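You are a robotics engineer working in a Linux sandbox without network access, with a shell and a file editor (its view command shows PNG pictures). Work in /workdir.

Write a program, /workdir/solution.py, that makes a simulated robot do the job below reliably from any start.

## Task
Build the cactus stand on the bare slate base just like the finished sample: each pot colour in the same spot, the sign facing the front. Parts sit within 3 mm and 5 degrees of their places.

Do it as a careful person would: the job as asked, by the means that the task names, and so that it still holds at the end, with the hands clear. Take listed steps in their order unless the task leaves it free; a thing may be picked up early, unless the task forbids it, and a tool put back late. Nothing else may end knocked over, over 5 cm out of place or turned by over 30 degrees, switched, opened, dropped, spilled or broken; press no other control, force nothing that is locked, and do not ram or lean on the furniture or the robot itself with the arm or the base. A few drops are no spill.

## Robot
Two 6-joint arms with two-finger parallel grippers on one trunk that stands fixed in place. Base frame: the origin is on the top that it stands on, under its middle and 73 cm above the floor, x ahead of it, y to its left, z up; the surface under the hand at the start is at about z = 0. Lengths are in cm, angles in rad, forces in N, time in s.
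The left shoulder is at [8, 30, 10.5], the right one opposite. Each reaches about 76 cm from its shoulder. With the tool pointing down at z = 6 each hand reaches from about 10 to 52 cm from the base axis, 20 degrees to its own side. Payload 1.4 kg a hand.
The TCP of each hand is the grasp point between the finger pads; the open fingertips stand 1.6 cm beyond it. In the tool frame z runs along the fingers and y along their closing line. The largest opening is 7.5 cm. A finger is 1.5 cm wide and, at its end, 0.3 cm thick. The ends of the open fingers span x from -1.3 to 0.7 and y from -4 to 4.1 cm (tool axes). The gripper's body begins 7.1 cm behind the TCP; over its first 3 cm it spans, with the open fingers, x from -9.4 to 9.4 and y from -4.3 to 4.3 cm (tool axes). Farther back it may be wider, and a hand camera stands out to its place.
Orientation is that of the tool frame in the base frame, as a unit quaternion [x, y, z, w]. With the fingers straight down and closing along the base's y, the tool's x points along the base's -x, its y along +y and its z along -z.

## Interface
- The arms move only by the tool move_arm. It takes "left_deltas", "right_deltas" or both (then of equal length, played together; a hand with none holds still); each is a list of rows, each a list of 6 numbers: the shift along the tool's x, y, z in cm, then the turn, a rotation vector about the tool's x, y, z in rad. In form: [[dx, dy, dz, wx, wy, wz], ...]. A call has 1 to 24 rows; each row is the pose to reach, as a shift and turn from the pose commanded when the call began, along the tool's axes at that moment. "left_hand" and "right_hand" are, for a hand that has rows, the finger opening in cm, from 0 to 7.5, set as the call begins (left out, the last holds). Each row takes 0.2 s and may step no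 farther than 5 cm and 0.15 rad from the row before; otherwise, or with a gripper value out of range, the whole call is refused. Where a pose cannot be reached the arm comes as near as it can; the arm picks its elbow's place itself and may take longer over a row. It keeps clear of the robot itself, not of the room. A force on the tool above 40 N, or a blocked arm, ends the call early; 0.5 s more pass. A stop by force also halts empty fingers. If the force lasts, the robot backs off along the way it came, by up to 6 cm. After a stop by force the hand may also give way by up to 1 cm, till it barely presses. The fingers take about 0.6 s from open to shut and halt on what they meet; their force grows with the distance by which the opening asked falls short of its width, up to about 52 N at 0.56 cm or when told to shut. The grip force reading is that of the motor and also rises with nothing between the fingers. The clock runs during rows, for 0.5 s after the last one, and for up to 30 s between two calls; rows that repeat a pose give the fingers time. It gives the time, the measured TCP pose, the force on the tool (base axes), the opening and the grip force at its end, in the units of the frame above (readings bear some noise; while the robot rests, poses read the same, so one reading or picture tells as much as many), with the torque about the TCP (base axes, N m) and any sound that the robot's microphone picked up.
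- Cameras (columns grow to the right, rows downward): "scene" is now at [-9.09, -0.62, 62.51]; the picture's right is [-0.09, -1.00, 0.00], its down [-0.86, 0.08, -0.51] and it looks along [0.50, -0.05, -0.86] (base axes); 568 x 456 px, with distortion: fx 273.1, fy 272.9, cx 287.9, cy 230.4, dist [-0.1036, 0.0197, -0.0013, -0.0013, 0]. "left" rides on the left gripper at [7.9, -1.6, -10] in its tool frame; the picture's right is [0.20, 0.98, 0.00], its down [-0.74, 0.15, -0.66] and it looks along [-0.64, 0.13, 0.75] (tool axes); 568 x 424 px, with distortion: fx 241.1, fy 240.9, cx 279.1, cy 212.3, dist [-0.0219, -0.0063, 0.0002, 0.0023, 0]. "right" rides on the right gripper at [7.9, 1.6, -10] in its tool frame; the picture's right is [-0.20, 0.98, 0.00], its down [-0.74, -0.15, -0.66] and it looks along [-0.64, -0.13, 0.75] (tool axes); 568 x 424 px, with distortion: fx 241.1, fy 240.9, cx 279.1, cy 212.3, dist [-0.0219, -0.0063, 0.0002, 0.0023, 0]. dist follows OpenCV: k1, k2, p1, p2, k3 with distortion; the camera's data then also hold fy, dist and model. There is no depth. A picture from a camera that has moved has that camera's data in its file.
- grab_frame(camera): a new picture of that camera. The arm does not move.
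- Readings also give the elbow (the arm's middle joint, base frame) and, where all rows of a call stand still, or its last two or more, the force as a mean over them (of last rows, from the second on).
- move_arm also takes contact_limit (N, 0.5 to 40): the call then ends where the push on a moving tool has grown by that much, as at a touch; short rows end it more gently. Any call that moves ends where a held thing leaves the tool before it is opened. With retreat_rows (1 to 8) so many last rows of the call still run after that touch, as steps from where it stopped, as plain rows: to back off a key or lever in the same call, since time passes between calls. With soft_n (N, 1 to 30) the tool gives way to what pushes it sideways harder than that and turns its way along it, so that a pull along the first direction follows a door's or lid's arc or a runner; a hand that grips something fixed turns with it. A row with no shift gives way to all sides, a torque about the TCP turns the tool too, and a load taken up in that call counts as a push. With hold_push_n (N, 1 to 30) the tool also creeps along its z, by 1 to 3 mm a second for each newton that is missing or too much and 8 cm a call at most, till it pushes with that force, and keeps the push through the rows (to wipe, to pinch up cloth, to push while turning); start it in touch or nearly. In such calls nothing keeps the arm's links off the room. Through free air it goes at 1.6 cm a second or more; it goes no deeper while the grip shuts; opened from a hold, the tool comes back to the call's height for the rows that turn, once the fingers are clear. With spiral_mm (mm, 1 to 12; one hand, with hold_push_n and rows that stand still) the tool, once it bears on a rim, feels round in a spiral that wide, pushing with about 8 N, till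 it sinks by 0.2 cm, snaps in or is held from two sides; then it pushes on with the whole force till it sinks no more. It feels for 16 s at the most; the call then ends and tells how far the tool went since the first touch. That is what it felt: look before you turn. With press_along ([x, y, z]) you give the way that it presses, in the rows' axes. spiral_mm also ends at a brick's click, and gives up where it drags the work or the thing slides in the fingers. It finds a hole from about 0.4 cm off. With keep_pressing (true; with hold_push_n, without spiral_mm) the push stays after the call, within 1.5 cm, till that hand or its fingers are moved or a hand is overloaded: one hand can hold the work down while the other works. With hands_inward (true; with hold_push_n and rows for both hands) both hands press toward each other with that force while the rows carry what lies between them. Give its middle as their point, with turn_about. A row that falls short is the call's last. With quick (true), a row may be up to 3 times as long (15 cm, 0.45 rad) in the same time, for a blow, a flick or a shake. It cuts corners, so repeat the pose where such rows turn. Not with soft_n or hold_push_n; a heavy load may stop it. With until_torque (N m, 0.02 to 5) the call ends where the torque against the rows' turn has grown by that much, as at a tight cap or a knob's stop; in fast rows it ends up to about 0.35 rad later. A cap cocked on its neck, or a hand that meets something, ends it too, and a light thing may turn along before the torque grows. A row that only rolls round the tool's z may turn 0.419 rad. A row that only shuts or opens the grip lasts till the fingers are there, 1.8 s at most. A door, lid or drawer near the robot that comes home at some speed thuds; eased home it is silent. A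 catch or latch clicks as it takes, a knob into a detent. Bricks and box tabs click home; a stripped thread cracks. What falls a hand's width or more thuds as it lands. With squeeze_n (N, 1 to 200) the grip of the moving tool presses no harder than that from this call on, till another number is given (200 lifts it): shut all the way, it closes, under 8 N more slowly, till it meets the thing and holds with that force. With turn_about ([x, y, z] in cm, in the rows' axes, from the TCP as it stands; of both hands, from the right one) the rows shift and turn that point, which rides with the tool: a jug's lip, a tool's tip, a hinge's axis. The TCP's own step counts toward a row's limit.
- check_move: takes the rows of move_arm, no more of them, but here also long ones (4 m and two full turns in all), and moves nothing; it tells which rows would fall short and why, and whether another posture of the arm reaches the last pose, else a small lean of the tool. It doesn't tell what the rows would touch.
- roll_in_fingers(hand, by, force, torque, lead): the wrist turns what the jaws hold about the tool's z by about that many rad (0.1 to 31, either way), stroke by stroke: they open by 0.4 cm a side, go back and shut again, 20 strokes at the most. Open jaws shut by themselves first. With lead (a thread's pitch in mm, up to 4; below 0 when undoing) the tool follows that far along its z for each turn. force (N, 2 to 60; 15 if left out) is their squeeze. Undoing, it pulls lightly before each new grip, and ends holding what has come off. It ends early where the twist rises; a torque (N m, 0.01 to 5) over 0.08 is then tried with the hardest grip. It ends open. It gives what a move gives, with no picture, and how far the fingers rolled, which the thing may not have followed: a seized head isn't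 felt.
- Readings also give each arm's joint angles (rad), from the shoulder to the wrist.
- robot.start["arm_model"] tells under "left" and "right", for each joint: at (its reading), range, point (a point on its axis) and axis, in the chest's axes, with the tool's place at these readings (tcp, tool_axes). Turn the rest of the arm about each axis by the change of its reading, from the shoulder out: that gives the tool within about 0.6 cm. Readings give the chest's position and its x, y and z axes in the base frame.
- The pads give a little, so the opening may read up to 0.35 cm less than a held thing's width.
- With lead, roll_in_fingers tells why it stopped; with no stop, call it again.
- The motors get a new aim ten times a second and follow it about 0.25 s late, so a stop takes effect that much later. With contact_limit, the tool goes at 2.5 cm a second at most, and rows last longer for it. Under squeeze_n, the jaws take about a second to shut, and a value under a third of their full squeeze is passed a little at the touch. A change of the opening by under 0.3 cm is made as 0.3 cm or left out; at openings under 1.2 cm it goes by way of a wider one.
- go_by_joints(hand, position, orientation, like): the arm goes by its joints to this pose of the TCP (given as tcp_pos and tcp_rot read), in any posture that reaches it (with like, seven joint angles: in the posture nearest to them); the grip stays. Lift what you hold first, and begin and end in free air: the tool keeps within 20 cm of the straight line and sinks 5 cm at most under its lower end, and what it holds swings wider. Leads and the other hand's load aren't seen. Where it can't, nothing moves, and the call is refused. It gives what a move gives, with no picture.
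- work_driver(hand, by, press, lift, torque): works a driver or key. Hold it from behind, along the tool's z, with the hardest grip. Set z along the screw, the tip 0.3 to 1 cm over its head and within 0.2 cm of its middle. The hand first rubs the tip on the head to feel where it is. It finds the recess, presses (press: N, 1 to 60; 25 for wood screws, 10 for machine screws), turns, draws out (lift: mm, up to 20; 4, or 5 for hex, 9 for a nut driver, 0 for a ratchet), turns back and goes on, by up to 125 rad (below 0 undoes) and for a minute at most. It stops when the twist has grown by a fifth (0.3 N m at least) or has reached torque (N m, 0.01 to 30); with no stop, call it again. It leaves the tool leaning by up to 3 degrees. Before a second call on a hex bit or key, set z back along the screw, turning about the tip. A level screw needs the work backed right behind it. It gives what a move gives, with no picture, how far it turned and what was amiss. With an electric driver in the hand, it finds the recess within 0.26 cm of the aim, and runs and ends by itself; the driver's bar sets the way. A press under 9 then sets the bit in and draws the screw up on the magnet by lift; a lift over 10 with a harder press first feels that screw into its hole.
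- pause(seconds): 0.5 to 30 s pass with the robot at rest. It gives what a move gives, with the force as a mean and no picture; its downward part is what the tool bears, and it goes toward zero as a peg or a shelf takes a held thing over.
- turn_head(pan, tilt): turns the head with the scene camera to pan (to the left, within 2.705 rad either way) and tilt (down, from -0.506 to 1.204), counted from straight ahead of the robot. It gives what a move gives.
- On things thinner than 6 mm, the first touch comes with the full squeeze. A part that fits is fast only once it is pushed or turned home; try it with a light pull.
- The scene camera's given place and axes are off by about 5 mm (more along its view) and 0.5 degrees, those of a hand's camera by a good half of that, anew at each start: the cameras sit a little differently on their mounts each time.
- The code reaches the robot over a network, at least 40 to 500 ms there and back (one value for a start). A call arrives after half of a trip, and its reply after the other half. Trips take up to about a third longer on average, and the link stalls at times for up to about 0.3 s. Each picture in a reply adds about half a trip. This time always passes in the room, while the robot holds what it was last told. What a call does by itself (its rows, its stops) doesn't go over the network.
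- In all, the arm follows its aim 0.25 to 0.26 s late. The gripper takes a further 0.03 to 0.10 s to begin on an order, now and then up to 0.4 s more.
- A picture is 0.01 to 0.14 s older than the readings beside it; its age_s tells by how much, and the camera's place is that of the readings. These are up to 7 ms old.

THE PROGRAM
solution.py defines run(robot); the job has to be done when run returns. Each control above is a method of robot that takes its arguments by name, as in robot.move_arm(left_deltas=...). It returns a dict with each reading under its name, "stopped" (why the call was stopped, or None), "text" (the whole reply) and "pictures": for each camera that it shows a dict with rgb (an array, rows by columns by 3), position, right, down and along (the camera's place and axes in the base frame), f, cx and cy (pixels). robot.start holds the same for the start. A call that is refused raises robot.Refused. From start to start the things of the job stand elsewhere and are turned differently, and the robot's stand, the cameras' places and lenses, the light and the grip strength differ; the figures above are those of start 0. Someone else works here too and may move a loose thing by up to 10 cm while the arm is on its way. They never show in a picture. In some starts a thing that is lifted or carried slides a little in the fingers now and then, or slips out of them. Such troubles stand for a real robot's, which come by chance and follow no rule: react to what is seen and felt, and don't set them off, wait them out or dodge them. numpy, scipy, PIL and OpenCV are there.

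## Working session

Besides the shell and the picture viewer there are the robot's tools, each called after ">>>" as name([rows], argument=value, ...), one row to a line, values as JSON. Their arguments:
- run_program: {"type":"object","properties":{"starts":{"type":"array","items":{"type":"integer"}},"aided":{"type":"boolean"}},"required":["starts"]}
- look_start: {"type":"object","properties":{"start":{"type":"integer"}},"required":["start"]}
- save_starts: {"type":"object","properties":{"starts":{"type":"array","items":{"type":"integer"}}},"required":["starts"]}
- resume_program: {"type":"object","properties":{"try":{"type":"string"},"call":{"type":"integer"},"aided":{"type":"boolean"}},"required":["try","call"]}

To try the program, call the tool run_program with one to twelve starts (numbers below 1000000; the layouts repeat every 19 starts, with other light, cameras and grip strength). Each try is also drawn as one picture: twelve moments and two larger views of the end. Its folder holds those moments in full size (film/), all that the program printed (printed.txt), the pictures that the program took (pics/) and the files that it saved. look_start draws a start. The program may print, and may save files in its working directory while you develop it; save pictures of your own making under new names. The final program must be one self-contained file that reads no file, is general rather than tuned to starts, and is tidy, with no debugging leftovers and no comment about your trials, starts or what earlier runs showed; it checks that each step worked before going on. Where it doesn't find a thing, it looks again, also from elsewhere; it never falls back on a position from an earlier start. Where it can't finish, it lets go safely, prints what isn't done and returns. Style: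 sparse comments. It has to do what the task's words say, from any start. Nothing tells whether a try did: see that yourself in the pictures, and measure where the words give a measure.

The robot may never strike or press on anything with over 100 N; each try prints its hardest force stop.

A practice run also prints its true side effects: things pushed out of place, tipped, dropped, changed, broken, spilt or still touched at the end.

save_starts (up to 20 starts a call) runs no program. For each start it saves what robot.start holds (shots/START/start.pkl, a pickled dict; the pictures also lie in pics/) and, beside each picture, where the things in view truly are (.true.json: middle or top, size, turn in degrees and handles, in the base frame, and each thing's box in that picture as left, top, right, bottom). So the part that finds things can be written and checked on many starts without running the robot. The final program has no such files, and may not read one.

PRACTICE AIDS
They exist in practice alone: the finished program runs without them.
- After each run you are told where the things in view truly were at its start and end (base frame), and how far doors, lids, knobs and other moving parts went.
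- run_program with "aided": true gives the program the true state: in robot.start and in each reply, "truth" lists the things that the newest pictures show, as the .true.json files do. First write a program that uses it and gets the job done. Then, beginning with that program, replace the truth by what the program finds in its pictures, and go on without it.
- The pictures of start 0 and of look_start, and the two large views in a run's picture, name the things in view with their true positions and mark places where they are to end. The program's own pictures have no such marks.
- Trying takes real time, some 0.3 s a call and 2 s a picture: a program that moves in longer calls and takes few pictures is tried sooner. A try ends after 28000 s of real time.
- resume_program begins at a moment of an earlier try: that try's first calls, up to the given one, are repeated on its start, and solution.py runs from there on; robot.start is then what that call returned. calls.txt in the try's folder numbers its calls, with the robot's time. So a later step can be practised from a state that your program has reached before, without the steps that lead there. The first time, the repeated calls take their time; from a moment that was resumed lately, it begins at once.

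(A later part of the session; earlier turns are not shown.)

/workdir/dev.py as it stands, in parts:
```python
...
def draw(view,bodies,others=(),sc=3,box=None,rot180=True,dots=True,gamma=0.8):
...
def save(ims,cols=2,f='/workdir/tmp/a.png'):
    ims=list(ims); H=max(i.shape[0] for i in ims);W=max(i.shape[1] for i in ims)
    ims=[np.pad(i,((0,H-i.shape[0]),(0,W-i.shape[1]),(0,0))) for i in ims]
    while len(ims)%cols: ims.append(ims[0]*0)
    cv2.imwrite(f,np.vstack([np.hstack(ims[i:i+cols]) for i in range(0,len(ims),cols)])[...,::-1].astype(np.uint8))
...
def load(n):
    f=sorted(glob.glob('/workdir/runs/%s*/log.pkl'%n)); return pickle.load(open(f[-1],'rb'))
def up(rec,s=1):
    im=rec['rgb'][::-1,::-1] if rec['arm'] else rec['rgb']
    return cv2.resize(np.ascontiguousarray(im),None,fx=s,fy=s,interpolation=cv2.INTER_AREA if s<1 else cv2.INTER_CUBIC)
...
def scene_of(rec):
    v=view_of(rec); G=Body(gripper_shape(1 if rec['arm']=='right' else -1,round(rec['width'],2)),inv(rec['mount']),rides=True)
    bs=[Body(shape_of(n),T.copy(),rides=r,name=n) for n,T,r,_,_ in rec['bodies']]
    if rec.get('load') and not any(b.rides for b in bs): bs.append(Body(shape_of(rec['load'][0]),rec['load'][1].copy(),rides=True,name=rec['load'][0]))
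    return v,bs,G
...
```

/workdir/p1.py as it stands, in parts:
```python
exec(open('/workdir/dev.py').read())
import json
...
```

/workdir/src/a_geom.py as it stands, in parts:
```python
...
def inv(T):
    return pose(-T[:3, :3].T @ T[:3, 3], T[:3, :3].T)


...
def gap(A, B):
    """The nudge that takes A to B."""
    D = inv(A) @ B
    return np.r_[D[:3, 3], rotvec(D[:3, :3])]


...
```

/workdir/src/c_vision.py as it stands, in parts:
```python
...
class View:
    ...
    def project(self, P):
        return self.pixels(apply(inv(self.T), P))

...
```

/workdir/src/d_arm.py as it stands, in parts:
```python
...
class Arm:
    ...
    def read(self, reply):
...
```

View /workdir/tmp/a.png

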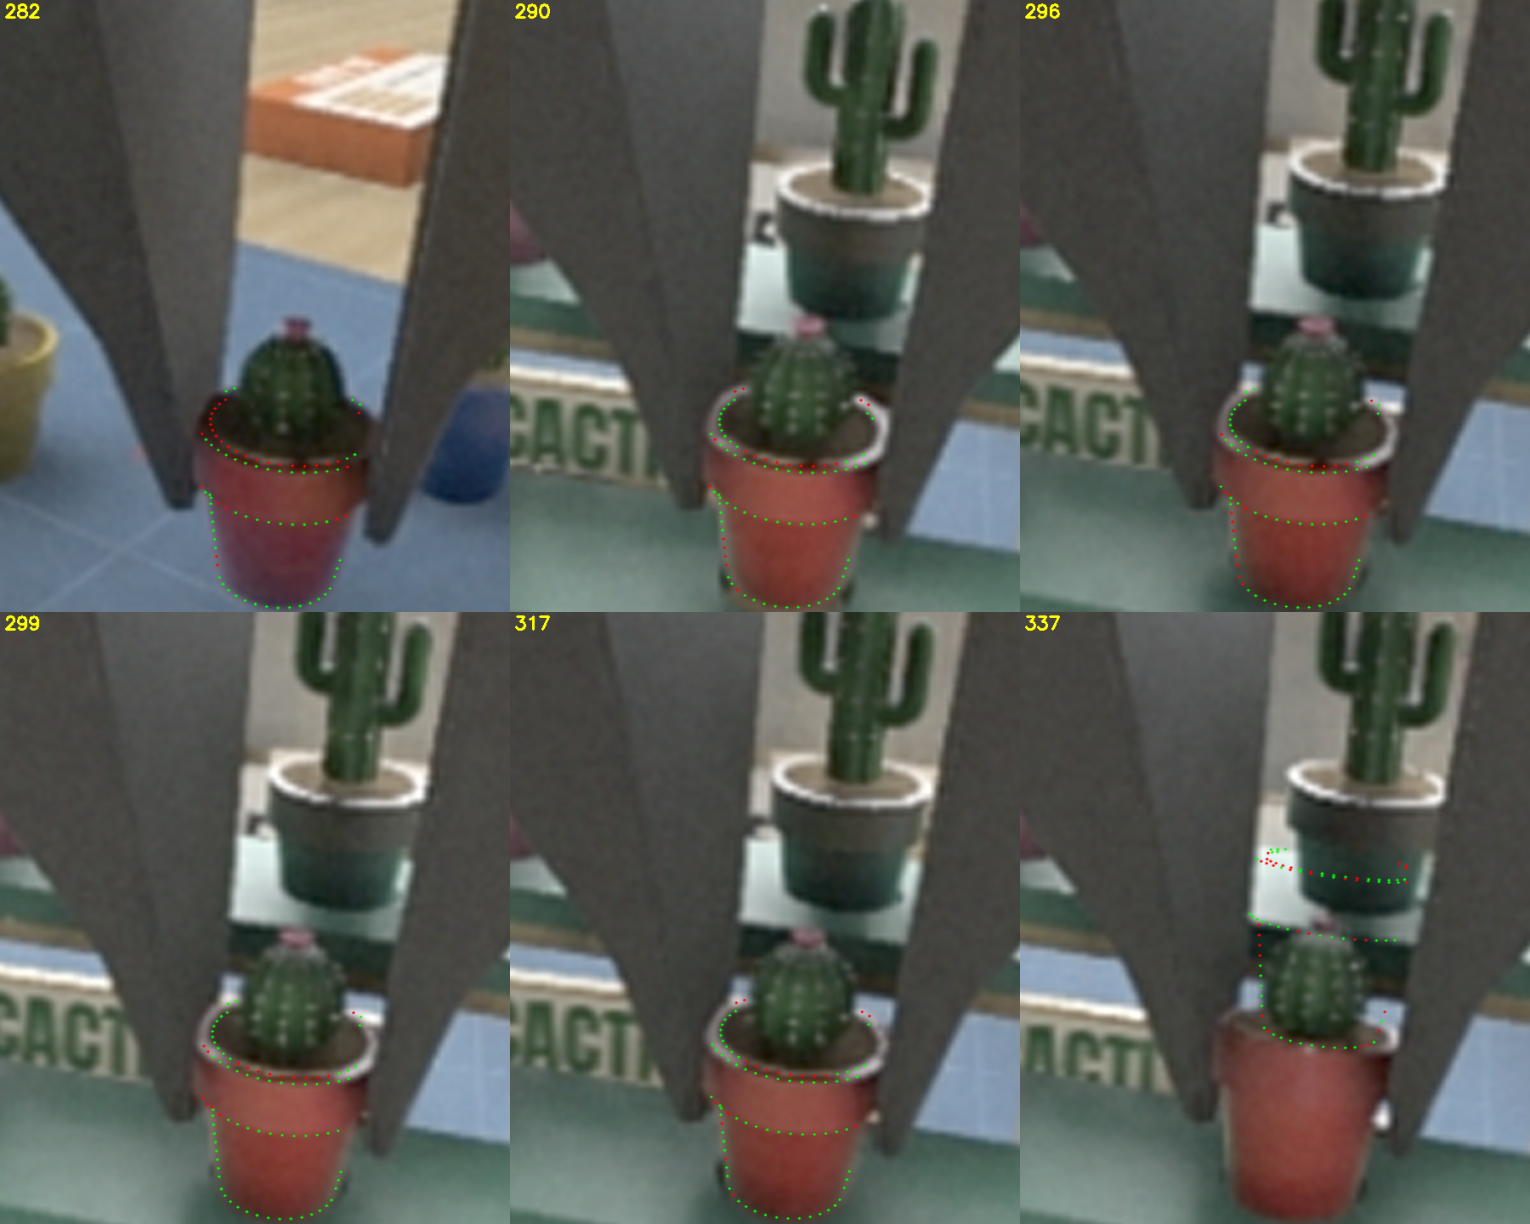

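```bash
cd /workdir; awk '/snapshot.*sign/{f=1} f' runs/028_start99/log.txt | grep "aside\|aligned\|tap\|press\|TROU\|placed\|plan\|grip" | cut -c1-110 | sed 's/ sd=.*//' | awk 'NR<34 || NR>125'; python - <<'E'
exec(open('/workdir/dev.py').read())
L=load('028_start99')
s=[i for i,r in enumerate(L) if r['tag']=='aside' and r['bodies'][0][0]=='sign']
print(s)
idx=[s[0],s[6],s[9],s[len(s)//2],s[-4],s[-1]]
ims=[]
for i in idx:
    v,bs,G=scene_of(L[i]); im=draw(v,bs[:1],bs[1:]+[G],sc=3,gamma=0.7); c=(np.array([v.w,v.h])-v.project(bs[0].T[:3,3]))*3; c=c.astype(int)
    im=np.ascontiguousarray(im[max(c[1]-200,0):c[1]+300,max(c[0]-270,0):c[0]+270]); cv2.putText(im,str(i),(5,20),0,.7,(255,255,0),2); ims.append(im)
save(ims,3)
E
```

```text
390 plan ('sign',) sign r cost=1.17 lean=20. turn=0.
396 grip r w=0.3 e=[0.12,0.11,0.13,-0.14,-0.82,0.24] f=[-1.3,-0.1,0.5]
400 aside l score=0.46 s2=0.73 d=[0.,0.24,-0.23,2.22,0.,-0.]
404 aside l score=0.52 s2=0.71 d=[0.,0.18,-0.28,1.45,-0.,-0.01]
409 aside l score=0.54 s2=0.73 d=[0.,0.51,-0.3,1.55,0.,-0.01]
414 aside l score=0.57 s2=0.73 d=[-0.,-0.02,-0.3,1.23,-0.,-0.03]
417 aligned r e=[0.01,-0.01,2.36,1.76,-1.32,-0.17] f=[1.1,0.2,0.7]
418 tap r e=[0.04,0.04,1.68,0.89,-0.7,-0.1] f=[0.6,0.1,2.4]
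421 aside l score=0.66 s2=0.73 d=[0.,0.79,-0.1,-1.23,0.01,0.]
426 aside l score=0.64 s2=0.72 d=[0.,0.43,0.07,0.98,-0.,-0.05]
431 aside l score=0.66 s2=0.73 d=[0.,-0.01,-0.04,0.12,0.,-0.]
434 aligned r e=[-0.01,-0.01,1.4,-0.71,-0.62,0.05] f=[0.8,-0.3,0.1]
435 tap r e=[0.02,0.04,0.56,-1.74,0.2,0.07] f=[-1.8,-1.6,0.4]
438 aside l score=0.7 s2=0.64 d=[-0.,-0.09,0.13,0.32,-0.,-0.]
439 press r e=[0.08,0.06,0.18,1.36,0.48,0.12] f=[2.5,2.9,9.7]
442 aside l score=0.68 s2=0.6 d=[0.,-0.02,0.04,0.21,-0.,-0.01]
443 press r e=[0.1,0.02,0.18,1.52,0.82,-0.05] f=[-3.1,-4.1,10.5]
446 aside l score=0.69 s2=0.7 d=[0.,0.19,-0.13,-0.77,0.,-0.02]
451 aside l score=0.59 s2=0.7 d=[0.,0.01,0.03,0.26,0.,0.02]
456 aside l score=0.67 s2=0.68 d=[0.,0.03,-0.05,0.19,0.,-0.]
459 aligned r e=[-0.02,-0.02,1.45,-0.92,-0.91,0.] f=[-2.1,-1.6,-2.5]
460 tap r e=[-0.02,0.,0.44,-2.22,0.16,0.01] f=[-3.1,-1.5,-0.4]
463 aside l score=0.69 s2=0.62 d=[-0.,-0.2,0.13,0.49,-0.01,-0.01]
464 press r e=[0.06,0.04,0.19,1.52,0.6,0.24] f=[2.6,3.1,11.]
467 aside l score=0.74 s2=0.66 d=[-0.,-0.,0.03,-0.07,-0.01,-0.03]
468 press r e=[0.08,-0.01,0.2,1.42,0.81,-0.06] f=[-2.7,-5.1,9.1]
471 aside l score=0.73 s2=0.71 d=[0.,0.17,-0.1,-0.44,0.,-0.]
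476 aside l score=0.69 s2=0.68 d=[0.,0.06,-0.05,0.06,0.,-0.01]
481 aside l score=0.67 s2=0.68 d=[0.,0.,-0.03,0.05,0.,0.]
484 aligned r e=[-0.01,0.02,1.4,-0.75,-1.02,-0.19] f=[1.,0.5,-0.1]
485 tap r e=[0.,0.03,0.58,-1.83,-0.22,-0.2] f=[-1.9,-2.2,0.4]
488 aside l score=0.71 s2=0.64 d=[-0.,-0.19,0.15,0.67,-0.01,-0.01]
489 press r e=[0.05,-0.,0.22,1.63,0.48,0.17] f=[3.3,3.4,10.2]
[400, 404, 409, 414, 421, 426, 431, 438, 442, 446, 451, 456, 463, 467, 471, 476, 481, 488, 492, 496, 501, 506, 513, 517, 521, 526, 531, 540, 545, 550, 557, 561, 565, 570, 575, 584, 589, 594, 600, 604, 608, 613, 618, 625, 629, 636, 640, 645, 650, 657, 662, 668]
```

View /workdir/tmp/a.png

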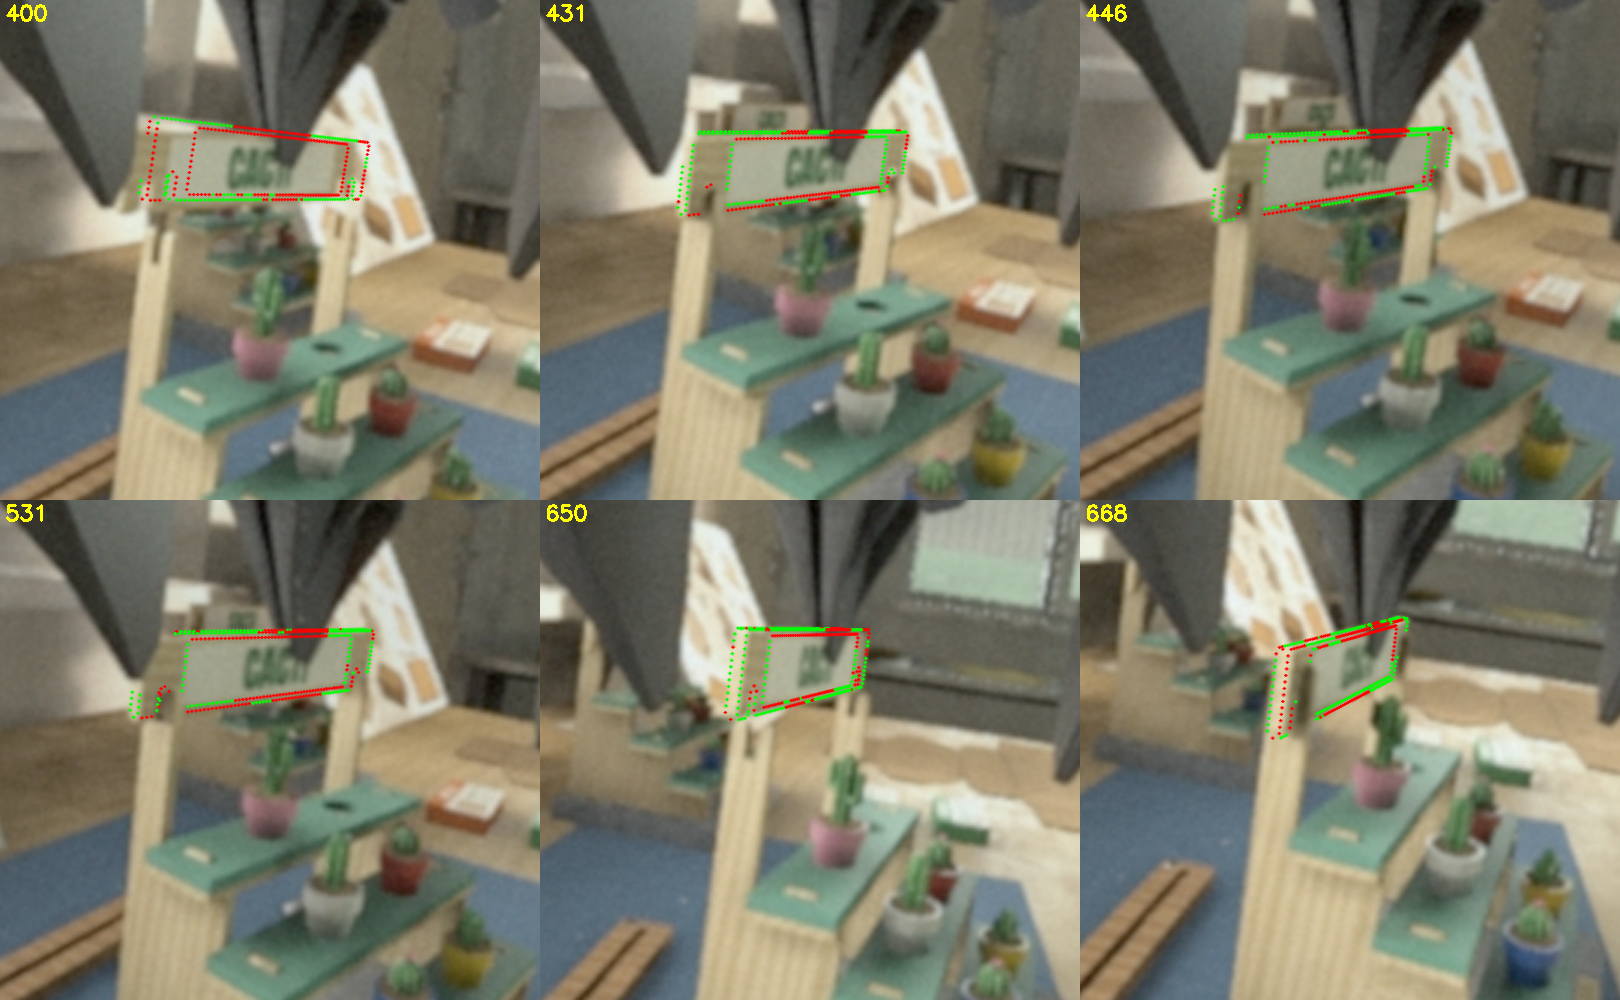

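```bash
cd /workdir; grep "plan\|placed\|stayed\|TROU" runs/028_start99/log.txt | cut -c1-110; awk '/ stand /{split($5,a,/[\[,]/); if (a[2]^2+a[3]^2>0.6) print}' runs/028_start99/log.txt | cut -c1-100;  awk '/snapshot.*pot_2_-1/{f=1} /snapshot.*pot_1_-1/{f=0} f' runs/028_start99/log.txt | grep -v settle | cut -c1-110 | sed 's/ sd=.*//'
```

```text
18 stayed  score=0.99 d=[-0.01,-0.,0.,-0.,-0.,0.06]
27 stayed  score=0.99 d=[-0.01,0.,0.,-0.,-0.,0.08]
29 inspect pot 6 r score=0.8 d=[-0.55,0.44,0.03] tint=[3.3,0.42,0.5] planted=0.51
30 inspect pot 8 r score=0.78 d=[0.04,0.34,-0.19] tint=[2.67,-0.44,-0.29] planted=0.33
31 inspect pot 9 r score=0.82 d=[-0.39,0.35,-0.11] tint=[2.8,0.49,0.73] planted=0.44
32 inspect pot 11 r score=0.93 d=[-0.52,0.23,0.11] tint=[3.26,0.95,0.24] planted=0.42
33 inspect pot 12 r score=0.5 d=[0.69,-0.37,0.22] tint=[3.02,0.12,-0.33] planted=-0.07
34 inspect pot 14 r score=0.52 d=[-0.67,-0.8,-0.01] tint=[3.72,0.12,0.01] planted=-0.02
35 inspect pot 7 r score=0.84 d=[-0.43,0.16,-0.42] tint=[2.63,-0.13,-0.11] planted=0.49
36 inspect pot 10 r score=0.85 d=[-0.56,-0.15,-0.21] tint=[3.22,0.06,-0.01] planted=0.39
38 plan ('panel', 1) panel 1 l cost=0.03 lean=20. turn=0.
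73 placed panel 1 l score=0.67 d=[0.01,-0.02,-0.01,-0.17,0.15,-0.16] n=230.
75 plan ('panel', -1) panel 2 l cost=0. lean=20. turn=0.
108 placed panel 2 l score=0.76 d=[-0.,0.01,-0.03,0.06,0.28,0.08] n=180.
110 plan ('board', 0) board 4 l cost=0. lean=14. turn=0.
138 placed board 4 l score=0.8 d=[0.,-0.01,-0.03,0.01,-0.11,-0.02] n=235.
140 plan ('board', 1) board 3 r cost=0.3 lean=20. turn=0.
169 placed board 3 r score=0.88 d=[-0.,0.01,-0.01,0.01,-0.06,0.06] n=241.
171 plan ('board', 2) board 5 l cost=0. lean=14. turn=0.
200 placed board 5 l score=0.74 d=[0.,-0.02,-0.03,-0.24,0.39,-0.08] n=260.
202 plan ('pot', 2, 1) pot 6 l cost=0.52 lean=24. turn=0.
246 placed pot 6 l score=0.8 d=[-0.05,0.07,0.1,0.02,-1.01,-0.] n=96.
248 plan ('pot', 2, -1) pot 7 r cost=0.51 lean=24. turn=0.
280 placed pot 7 r score=0.36 d=[0.05,0.01,0.05,-0.02,0.43,0.] n=83.
282 plan ('pot', 1, 1) pot 10 r cost=0.61 lean=24. turn=0.
310 placed pot 10 r score=0.79 d=[-0.04,0.03,0.16,0.32,-0.42,0.] n=94.
312 plan ('pot', 1, -1) pot 9 r cost=0.57 lean=24. turn=0.
336 placed pot 9 r score=0.79 d=[-0.07,-0.02,0.05,-0.79,-0.6,-0.] n=99.
338 plan ('pot', 0, 1) pot 8 r cost=0.86 lean=24. turn=0.
362 placed pot 8 r score=0.81 d=[-0.02,-0.02,0.03,-0.21,0.15,0.] n=95.
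364 plan ('pot', 0, -1) pot 11 l cost=0.59 lean=24. turn=0.
388 placed pot 11 l score=0.78 d=[-0.04,0.06,-0.03,-0.24,0.26,0.] n=99.
390 plan ('sign',) sign r cost=1.17 lean=20. turn=0.
631 TROUBLE the sign doesn't go in 
671 placed sign r score=0.81 d=[-0.11,-0.04,0.03,0.37,1.94,0.04] n=205.
247 snapshot 422 pot_2_-1 
248 plan ('pot', 2, -1) pot 7 r cost=0.51 lean=24. turn=0.
249 part pot 7 r score=0.87 d=[0.15,-0.14,0.25,0.,0.,0.] n=115.
250 part pot 7 r score=0.84 d=[-0.17,-0.03,-0.01,0.,0.,-0.] n=114.
252 part pot 7 r score=0.86 d=[-0.01,-0.01,0.02,0.01,0.,0.] n=113.
254 grip r w=1.92 e=[0.05,0.02,-0.04,0.06,-0.06,0.23] f=[0.2,0.8,0.1]
255 load r score=0.79 d=[0.07,0.02,0.06,0.13,0.05,0.] n=66. w=1.92
256 load r score=0.82 d=[0.4,-0.,-0.3,0.06,-1.34,0.] n=71. w=1.92
257 stand r score=0.85 d=[-0.16,0.16,-0.04,0.43,-0.35,0.25]
258 snapshot 443 hover 
259 load r score=0.75 d=[-0.01,-0.02,0.,0.17,-0.08,-0.] n=68. w=1.92
260 stand r score=0.86 d=[0.03,0.24,0.06,0.35,-0.07,0.06]
263 load r score=0.76 d=[-0.01,-0.02,0.01,0.13,-0.08,0.] n=68. w=1.92
264 stand r score=0.85 d=[-0.01,-0.02,-0.1,-0.11,0.09,-0.07]
266 aligned r e=[0.02,0.05,0.83,1.36,-0.6,-1.6] f=[3.1,3.2,0.6]
267 tap r e=[0.01,0.02,0.36,0.63,-0.2,-1.61] f=[-0.4,-2.,3.2]
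268 tap r e=[-0.05,0.05,0.23,0.57,0.06,-1.58] f=[-1.7,-3.2,3.1]
269 tap r e=[-0.13,0.04,0.17,0.48,0.3,-1.55] f=[-3.4,-4.3,6.1]
270 load r score=0.76 d=[-0.01,-0.02,0.01,0.14,-0.07,-0.] n=68. w=1.92
271 stand r score=0.86 d=[-0.09,-0.04,0.06,-0.02,0.14,-0.08]
273 aligned r e=[0.05,-0.01,0.77,0.41,-0.47,-0.11] f=[3.5,4.7,2.8]
274 tap r e=[0.09,0.05,0.27,-0.12,-0.18,-0.05] f=[-1.1,-3.3,3.5]
275 tap r e=[0.06,0.05,0.17,-0.25,-0.,-0.] f=[-1.9,-4.3,3.7]
276 load r score=0.75 d=[-0.06,-0.01,-0.11,0.24,3.92,0.] n=44. w=1.92
277 stand r score=0.85 d=[-0.01,0.04,-0.11,-0.01,0.04,0.04]
278 press r e=[-0.,-0.01,0.17,-0.12,3.87,-0.05] f=[0.4,0.9,8.4]
279 stand r score=0.88 d=[0.27,0.21,0.2,0.43,-0.32,0.03]
280 placed pot 7 r score=0.36 d=[0.05,0.01,0.05,-0.02,0.43,0.] n=83.
281 snapshot 468 pot_1_1 
282 plan ('pot', 1, 1) pot 10 r cost=0.61 lean=24. turn=0.
283 part pot 10 r score=0.69 d=[0.04,0.19,0.19,-0.,0.,-0.] n=112.
284 part pot 10 r score=0.68 d=[0.1,0.02,0.04,-0.,0.,0.] n=117.
286 part pot 10 r score=0.71 d=[0.1,-0.02,0.03,0.,-0.,-0.] n=117.
288 grip r w=1.94 e=[0.04,0.05,0.13,-0.,-0.15,0.52] f=[0.9,-0.1,0.5]
289 load r score=0.66 d=[0.1,0.02,-0.08,-0.02,-0.34,-0.] n=69. w=1.92
290 load r score=0.88 d=[-0.05,0.02,-0.01,0.22,0.64,0.] n=73. w=1.92
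291 stand r score=0.8 d=[-0.16,-0.39,-0.01,-0.46,0.57,-0.38]
292 snapshot 487 hover 
293 load r score=0.89 d=[-0.,0.03,0.,0.07,-0.15,0.] n=73. w=1.92
294 stand r score=0.84 d=[-0.13,0.15,-0.05,0.06,-0.08,0.27]
297 load r score=0.83 d=[-0.01,0.03,0.02,0.04,0.01,0.] n=72. w=1.92
298 stand r score=0.84 d=[0.08,0.14,-0.02,0.17,-0.21,0.02]
301 load r score=0.87 d=[-0.02,0.02,0.01,-0.03,0.14,-0.] n=71. w=1.92
302 stand r score=0.84 d=[0.05,-0.04,-0.,-0.08,-0.14,0.01]
304 aligned r e=[-0.,0.06,0.74,1.19,0.19,-2.29] f=[0.1,-0.1,-1.]
305 tap r e=[-0.08,0.01,0.11,0.3,0.72,-2.28] f=[-0.1,-2.6,1.3]
306 load r score=0.82 d=[0.01,0.02,-0.05,-0.12,0.13,0.] n=56. w=1.92
307 stand r score=0.85 d=[-0.08,-0.05,-0.14,-0.1,0.22,0.02]
308 press r e=[-0.04,-0.01,0.08,-0.14,0.74,-1.13] f=[-1.7,-0.5,6.7]
309 stand r score=0.81 d=[0.17,0.21,0.17,0.46,-0.02,0.]
310 placed pot 10 r score=0.79 d=[-0.04,0.03,0.16,0.32,-0.42,0.] n=94.
```

```bash
cd /workdir; awk '/ (load|aside) /{s=$0; sub(/.* d=\[/,"",s); split(s,a,","); if (a[1]^2+a[2]^2+a[3]^2>0.09) print FILENAME, $0}' runs/028_*/log.txt | cut -c10-110 | sed 's/ sd=.*//; s/.log.txt//' | grep -v "start103 3[3-7]" | head -60; python - <<'E'
exec(open('/workdir/dev.py').read())
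L=load('028_start99')
ims=[]
for i in [255,256,263,276,279]:
    v,bs,G=scene_of(L[i]); im=draw(v,bs,[G],sc=5,box=(235,130,355,270),gamma=0.7); cv2.putText(im,str(i),(5,20),0,.7,(255,255,0),2); ims.append(cv2.resize(im,None,fx=.85,fy=.85,interpolation=cv2.INTER_AREA))
ims.append(up(L[279],1.2)[:,100:600])
save(ims,3)
E
```

```text
start103 443 aside l score=0.74 s2=0.81 d=[0.,0.09,0.29,-0.06,0.01,-0.04]
start106 38 aside r score=0.78 s2=1. d=[0.51,0.,-0.79,-0.03,3.03,-0.01]
start106 75 aside l score=0.84 s2=0.95 d=[0.78,0.,-0.1,0.04,2.14,0.04]
start108 531 aside l score=0.48 s2=0.87 d=[-0.,-0.02,0.33,-3.21,-0.,-0.01]
start108 563 aside l score=0.66 s2=0.8 d=[-0.,-0.12,-0.28,0.06,0.,-0.01]
start109 72 aside l score=0.69 s2=0.82 d=[1.15,-0.,-0.21,-0.03,-0.28,-0.01]
start109 303 load l score=0.79 d=[0.22,0.01,0.28,-0.04,-0.38,-0.] n=68. w=1.92
start109 331 load l score=0.72 d=[0.36,-0.,0.24,-0.03,5.53,-0.] n=47. w=1.92
start109 413 aside l score=0.49 s2=0.83 d=[0.,-0.09,-0.3,0.15,0.,0.01]
start109 464 aside l score=0.55 s2=0.82 d=[-0.,-0.07,-0.38,1.47,-0.01,-0.02]
start109 469 aside l score=0.57 s2=0.82 d=[-0.,-0.07,-0.4,1.5,-0.01,-0.01]
start109 493 aside l score=0.61 s2=0.82 d=[-0.,0.1,0.44,1.34,-0.,-0.]
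start109 498 aside l score=0.59 s2=0.82 d=[-0.,-0.02,-0.44,-0.98,-0.,-0.01]
start109 517 aside l score=0.56 s2=0.82 d=[-0.,0.1,0.42,0.52,0.,-0.01]
start109 525 aside l score=0.63 s2=0.84 d=[-0.,-0.03,-0.31,0.49,0.01,-0.01]
start109 533 aside l score=0.61 s2=0.83 d=[-0.,0.1,0.31,1.09,0.,-0.]
start109 538 aside l score=0.61 s2=0.79 d=[0.,-0.03,-0.45,-1.07,0.,-0.01]
start95 37 aside r score=0.8 s2=0.85 d=[0.46,0.,-0.44,-0.,-0.15,0.]
start95 74 aside l score=0.66 s2=0.78 d=[0.61,-0.,-0.21,0.,0.3,-0.01]
start97 206 load l score=0.87 d=[-0.,0.03,0.41,-0.17,1.43,-0.] n=84. w=1.96
start97 412 aside l score=0.52 s2=0.78 d=[-0.,-0.71,0.25,-1.03,-0.01,0.02]
start97 416 aside l score=0.55 s2=0.79 d=[-0.,-0.67,0.19,-0.6,-0.01,0.01]
start97 421 aside l score=0.6 s2=0.79 d=[-0.,-0.72,0.19,-1.08,-0.01,0.02]
start98 436 load l score=0.69 d=[-0.14,0.01,1.3,0.25,8.47,-0.] n=75. w=1.92
start98 439 load l score=0.69 d=[-0.17,0.02,1.67,-0.13,0.95,0.] n=74. w=1.92
start98 443 load l score=0.64 d=[-0.16,-0.01,0.58,0.04,1.69,0.] n=73. w=1.92
start98 452 load l score=0.61 d=[0.18,-0.,-0.48,0.18,-3.54,0.] n=75. w=1.92
start98 460 load l score=0.72 d=[-0.09,0.01,0.6,0.09,-2.04,-0.] n=89. w=1.92
start98 465 load l score=0.77 d=[0.67,-0.02,-0.47,0.65,2.24,-0.01] n=75. w=1.92
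start98 473 load l score=0.68 d=[-0.51,0.01,0.14,0.12,-1.43,-0.] n=84. w=1.92
start98 480 load l score=0.61 d=[0.36,-0.01,0.29,0.3,3.82,-0.] n=59. w=1.92
start99 256 load r score=0.82 d=[0.4,-0.,-0.3,0.06,-1.34,0.] n=71. w=1.92
start99 320 load r score=0.75 d=[0.25,0.01,-0.27,0.04,1.79,-0.] n=73. w=1.92
start99 349 load r score=0.75 d=[-0.37,0.01,0.29,-0.22,0.68,0.] n=80. w=1.94
start99 400 aside l score=0.46 s2=0.73 d=[0.,0.24,-0.23,2.22,0.,-0.]
start99 404 aside l score=0.52 s2=0.71 d=[0.,0.18,-0.28,1.45,-0.,-0.01]
start99 409 aside l score=0.54 s2=0.73 d=[0.,0.51,-0.3,1.55,0.,-0.01]
start99 414 aside l score=0.57 s2=0.73 d=[-0.,-0.02,-0.3,1.23,-0.,-0.03]
start99 421 aside l score=0.66 s2=0.73 d=[0.,0.79,-0.1,-1.23,0.01,0.]
start99 426 aside l score=0.64 s2=0.72 d=[0.,0.43,0.07,0.98,-0.,-0.05]
start99 645 aside l score=0.68 s2=0.69 d=[-0.,-0.3,0.04,-0.89,0.01,0.02]
```

View /workdir/tmp/a.png

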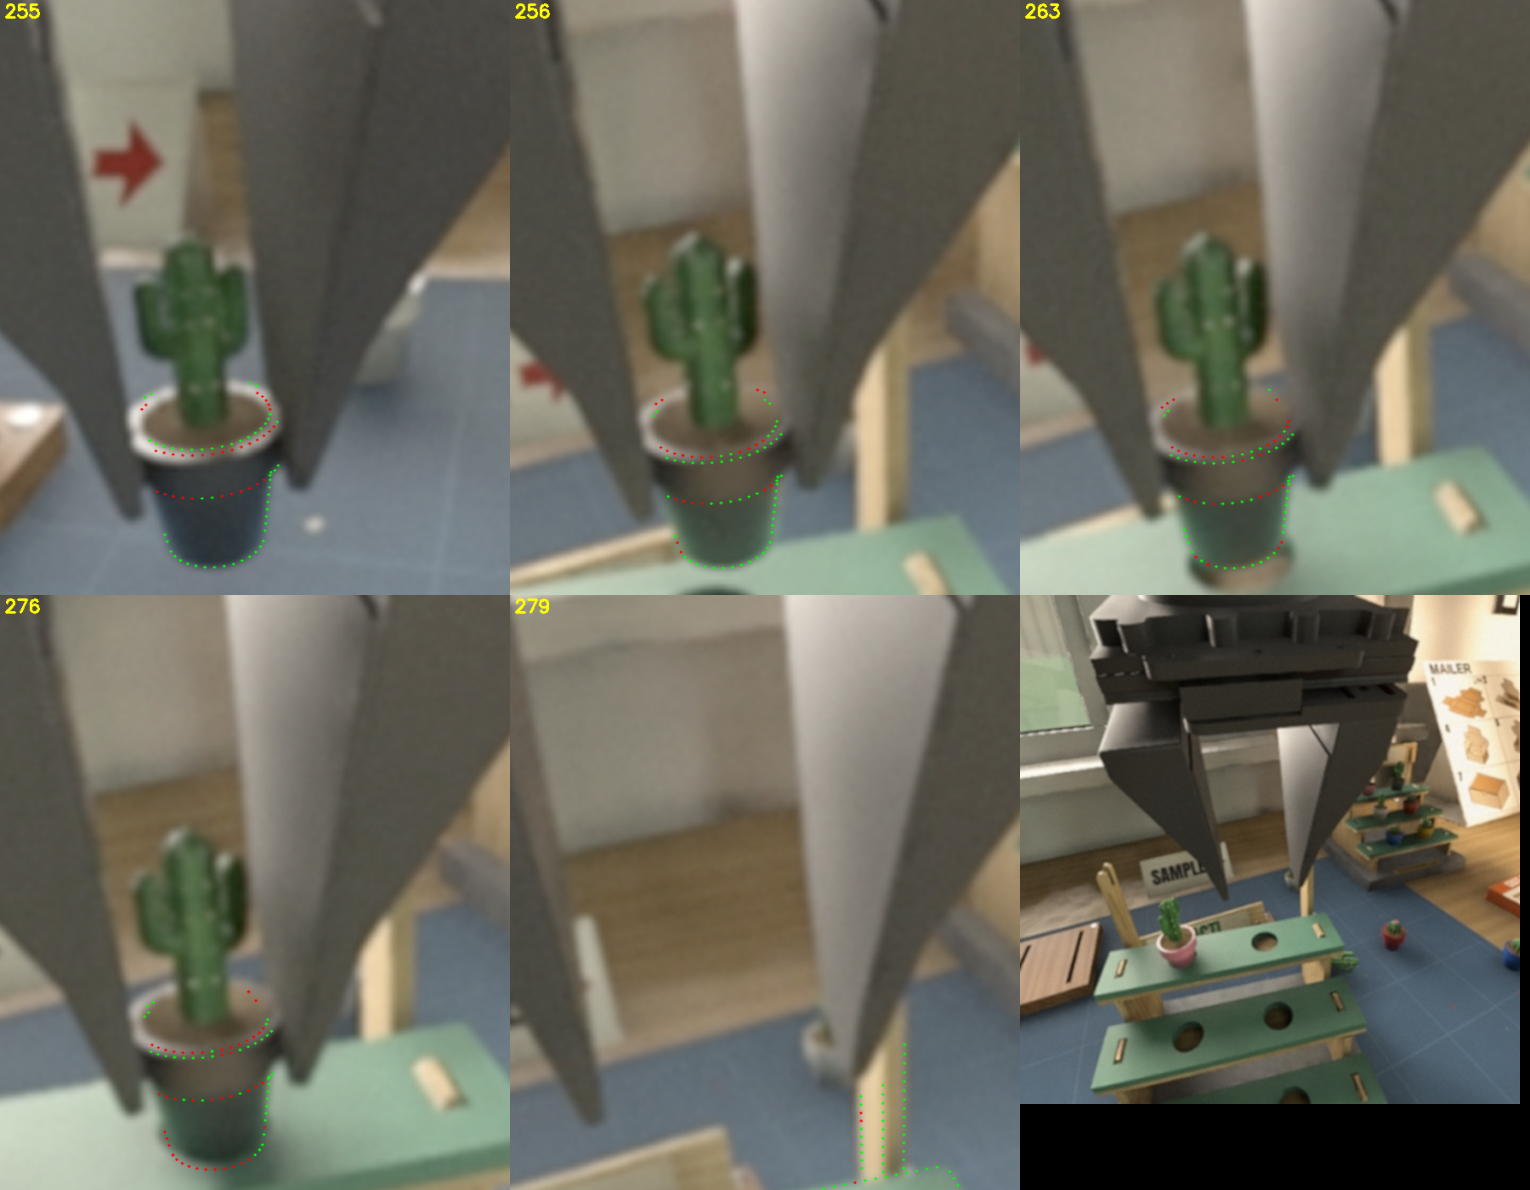

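```bash
cd /workdir; cat > t4.py <<'E'
exec(open('/workdir/dev.py').read())
for s in (95,97,106,108,109,103,98,99):
    L=load('028_start%d'%s); out=[]
    for i,r in enumerate(L):
        if r['tag']=='grip' and 1.7<r['width']<2.2:
            j=max(k for k in range(i) if L[k]['tag'].startswith('part')); zs=[L[k]['bodies'][0][1][2,3] for k in range(j-4,j+1) if L[k]['tag'].startswith('part')]
            p=[k for k in range(i,len(L)) if L[k]['tag'] in('press','grip') and k>i]
            if not p or L[p[0]]['tag']!='press': continue
            p=p[0]; ld=[k for k in range(i,p) if L[k]['tag']=='load']
            T0=inv(L[i]['tool']@L[i]['mount'])@L[j]['bodies'][0][1]; T1=L[ld[-1]]['bodies'][0][1]
            drift=gap(T0,T1)[2]; ez=L[p]['kw']['e'][2]
            out.append('%s z%s dr%.2f ez%.2f => %.2f'%(r['arm'][0],np.round(zs,2),drift,ez,ez-drift-zs[-1]))
    print(s); print('\n'.join(out))
E
python t4.py
```

```text
95
r z[0.25 0.24 0.27] dr0.02 ez0.12 => -0.17
r z[-0.15 -0.08 -0.05] dr0.02 ez0.06 => 0.09
r z[0.07 0.09 0.09] dr-0.02 ez0.15 => 0.08
l z[0.06 0.05 0.06] dr0.08 ez-0.09 => -0.23
r z[0.12 0.11 0.05] dr-0.02 ez0.08 => 0.05
r z[0.17 0.1  0.15] dr-0.04 ez0.08 => -0.03
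97
l z[0.34 0.1  0.34] dr0.15 ez0.10 => -0.39
r z[0.03 0.04 0.07] dr0.04 ez0.07 => -0.04
r z[0.19 0.2  0.19] dr-0.05 ez0.10 => -0.04
l z[0.08 0.05 0.05] dr0.08 ez-0.03 => -0.15
r z[0.12 0.09 0.11] dr-0.03 ez0.03 => -0.04
r z[0.17 0.19 0.1 ] dr0.08 ez0.13 => -0.05
106
r z[0.1  0.05 0.03] dr0.12 ez0.12 => -0.03
r z[ 0.    0.   -0.04] dr0.08 ez0.08 => 0.04
r z[0.21 0.13 0.19] dr-0.03 ez0.10 => -0.06
r z[0.06 0.06 0.05] dr0.04 ez-0.01 => -0.10
r z[0.04 0.08 0.09] dr-0.04 ez0.09 => 0.04
l z[-0.33 -0.11  0.21] dr0.06 ez0.04 => -0.23
108
r z[0.07 0.05 0.09] dr-0.05 ez0.01 => -0.03
r z[-0.32 -0.24 -0.21] dr0.04 ez-0.11 => 0.06
r z[0.24 0.22 0.15] dr-0.26 ez0.17 => 0.27
r z[-0.1  -0.12 -0.09] dr0.03 ez-0.04 => 0.01
r z[-0.    0.02  0.03] dr0.01 ez0.09 => 0.05
r z[ 0.05  0.03 -0.01] dr0.01 ez0.00 => 0.00
109
r z[0.11 0.05 0.  ] dr0.05 ez0.12 => 0.07
r z[-0.05 -0.05 -0.04] dr0.02 ez0.06 => 0.08
r z[-0.02  0.03  0.03] dr0.03 ez0.12 => 0.06
l z[-0.18  0.03 -0.07] dr0.23 ez0.14 => -0.02
r z[ 0.02 -0.02 -0.03] dr0.03 ez0.05 => 0.06
r z[0.02 0.03 0.06] dr0.02 ez0.13 => 0.05
103
r z[0.1  0.05 0.01] dr0.05 ez0.13 => 0.07
r z[-0.07 -0.04  0.  ] dr0.05 ez0.08 => 0.02
r z[0.06 0.04 0.01] dr0.02 ez0.11 => 0.08
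l z[ 0.09 -0.06  0.12] dr-0.08 ez0.36 => 0.32
l z[-0.16 -0.    0.05] dr0.08 ez-0.12 => -0.25
r z[-0.06 -0.06 -0.03] dr0.02 ez0.03 => 0.05
98
l z[-0.14  0.14  0.41] dr0.12 ez0.02 => -0.50
r z[-0.09 -0.06 -0.04] dr-0.03 ez0.07 => 0.13
r z[0.19 0.18 0.15] dr-0.02 ez0.12 => -0.01
l z[-0.09 -0.02  0.13] dr-0.02 ez0.29 => 0.18
99
l z[0.07 0.12 0.13] dr-0.13 ez-0.09 => -0.09
r z[-0.17 -0.17 -0.16] dr-0.28 ez0.17 => 0.62
r z[-0.02  0.02  0.06] dr-0.11 ez0.08 => 0.13
r z[-0.03 -0.   -0.05] dr-0.27 ez-0.10 => 0.22
r z[-0.31 -0.33 -0.31] dr0.24 ez0.04 => 0.11
l z[0.03 0.07 0.07] dr-0.03 ez-0.04 => -0.07
```

```bash
cd /workdir; for s in 95 108 109 98; do echo == $s; grep -B3 "SHORT\|STOP" runs/028_start$s/log.txt | grep -v "settle\|snapshot\|^--\|survey\|TROUBLE" | cut -c1-260 | sed 's/ n=.*//'; done
```

```text
== 95
99 plan ('board', 0) board 4 r cost=5.2 lean=33. turn=0.
100 part board 4 r score=0.86 d=[0.19,-0.46,0.63,1.06,0.05,-1.16]
101 part board 4 r score=0.86 d=[-0.04,0.36,-0.33,-1.37,-0.09,-0.15]
102 SHORT r text=right hand would fall short: row 3, 4 (row 3: the arm would meet the robot's body; short by 0.7 cm and 0.0 rad; no clear posture reaches the last pose from here; it does with the tool turned by [-0.20 first=[1.45,-0.55,2.64,0.46,1.43,-0.19] la
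165 placed board 5 l score=0.86 d=[-0.,-0.,-0.01,0.01,0.21,-0.01]
167 relay board 4 l cost=3.63 opening=4.6 z=[-0.,-0.14,-0.99] to=[18.,3.]
168 SHORT l text=left hand would fall short: row 6, 7 (row 6: the arm would meet the other arm; short by 0.4 cm and 0.017 rad; no clear posture reaches the last pose from here; it does with the tool turned by [-0.017, first=[1.19,0.58,1.13,1.12,1.5,-0.39] last
172 relay board 4 l cost=6.13 opening=4.6 z=[-0.,-0.14,-0.99] to=[18.,3.]
173 SHORT l text=left hand would fall short: row 2 (row 2: the arm would meet the other arm; short by 1.2 cm and 0.035 rad; no clear posture reaches the last pose from here; it does with the tool turned by [-0.017, 0. first=[1.51,0.81,0.84,1.5,1.6,0.01] last=[
177 relay board 4 r cost=6.51 opening=4.6 z=[0.,0.54,-0.84] to=[18.,3.]
178 part board 4 r score=0.95 d=[0.2,0.02,0.26,-0.33,-0.1,-0.4]
179 part board 4 r score=0.86 d=[-0.17,0.08,-0.19,0.56,-0.02,0.36]
180 SHORT r text=right hand would fall short: row 3, 4 (row 3: the arm would meet the robot's body; short by 0.5 cm and 0.0 rad; no clear posture reaches the last pose from here; it does with the tool turned by [-0.20 first=[1.44,-0.53,2.63,0.47,1.43,-0.2] las
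184 relay board 4 r cost=7.32 opening=4.6 z=[0.,0.64,-0.77] to=[18.,3.]
185 part board 4 r score=0.94 d=[0.05,-0.07,0.18,-0.35,-0.11,0.02]
186 part board 4 r score=0.92 d=[0.04,0.24,-0.21,0.72,-0.35,-0.]
187 SHORT r text=right hand would fall short: row 1, 2, 3, 4 (row 1: the arm would meet the robot's body; short by 1.2 cm and 0.017 rad; no clear posture reaches the last pose from here; it does with the tool turned b first=[1.44,-0.57,2.7,0.32,1.41,-0.18] las
== 108
295 plan ('pot', 1, -1) pot 7 l cost=2.17 lean=35. turn=-15.
296 part pot 7 l score=0.89 d=[0.26,0.48,-0.04,0.,-0.,-0.]
297 part pot 7 l score=0.86 d=[0.04,-0.12,-0.02,0.,-0.,0.]
298 SHORT l text=left hand would fall short: row 2, 4 (row 2: the arm would meet the other arm; short by 0.9 cm and 0.017 rad; no clear posture reaches the last pose from here; it does with the tool turned by [0.035,  first=[1.36,0.84,1.06,0.62,1.43,-0.28] las
== 109
180 plan ('pot', 2, 1) pot 6 l cost=3.12 lean=42. turn=0.
181 part pot 6 l score=0.81 d=[-0.05,-0.06,0.07,0.,0.,0.]
182 part pot 6 l score=0.83 d=[0.04,-0.23,0.06,-0.,0.,-0.]
183 SHORT l text=left hand would fall short: row 1, 2, 3, 4 (row 1: the arm would meet the other arm; short by 0.5 cm and 0.0 rad; no clear posture reaches the last pose from here; it does with the tool turned by [-0. first=[1.32,0.87,1.07,0.66,1.18,-0.43] las
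187 plan ('pot', 2, 1) pot 6 l cost=3.72 lean=42. turn=0.
188 part pot 6 l score=0.82 d=[0.11,0.37,-0.13,-0.,-0.,0.]
189 part pot 6 l score=0.83 d=[0.12,-0.28,0.06,-0.,0.,-0.]
190 SHORT l text=left hand would fall short: row 1, 2, 3, 4 (row 1: the arm would meet the other arm; short by 0.8 cm and 0.0 rad; no clear posture reaches the last pose from here; it does with the tool turned by [0.0 first=[1.36,0.8,1.2,0.51,1.36,-0.18] last=
194 plan ('pot', 2, 1) pot 6 l cost=5.81 lean=42. turn=0.
195 part pot 6 l score=0.79 d=[0.04,0.02,-0.01,0.,0.,-0.]
196 part pot 6 l score=0.82 d=[-0.15,-0.11,0.01,0.,0.,0.]
197 SHORT l text=left hand would fall short: row 1, 2, 3, 4 (row 1: the arm would meet the other arm; short by 0.8 cm and 0.017 rad; no clear posture reaches the last pose from here; it does with the tool turned by [- first=[1.32,0.88,1.07,0.66,1.18,-0.43] las
== 98
201 inspect pot 17 r score=0.7 d=[0.14,0.01,-0.02] tint=[3.17,0.38,0.38] planted=0.47
202 plan ('pot', 2, 1) pot 17 l cost=2.75 lean=35. turn=0.
203 part pot 17 l score=0.85 d=[0.53,0.26,-0.06,0.,-0.,0.]
204 SHORT l text=left hand would fall short: row 3 (row 3: the arm would meet the other arm; short by 0.3 cm and 0.0 rad; another posture of the arm reaches the last pose) first=[1.33,0.82,0.94,0.85,1.24,-0.48] last=[1.33,0.89,0.95,0.76,1.23,-0.47]
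208 plan ('pot', 2, 1) pot 17 l cost=3.21 lean=35. turn=0.
209 part pot 17 l score=0.8 d=[-0.11,-0.48,0.04,0.,0.,-0.]
210 part pot 17 l score=0.87 d=[-0.1,-0.16,0.03,-0.,0.,-0.]
211 SHORT l text=left hand would fall short: row 2 (row 2: the arm would meet the other arm; short by 0.9 cm and 0.017 rad; no clear posture reaches the last pose from here; it does with the tool turned by [-0.244, -0 first=[1.32,0.97,0.79,0.94,1.12,-0.74] las
615 STOP r text=None[] lag=[0.,0.16,-0.3,0.13,-0.01,-0.02]
```

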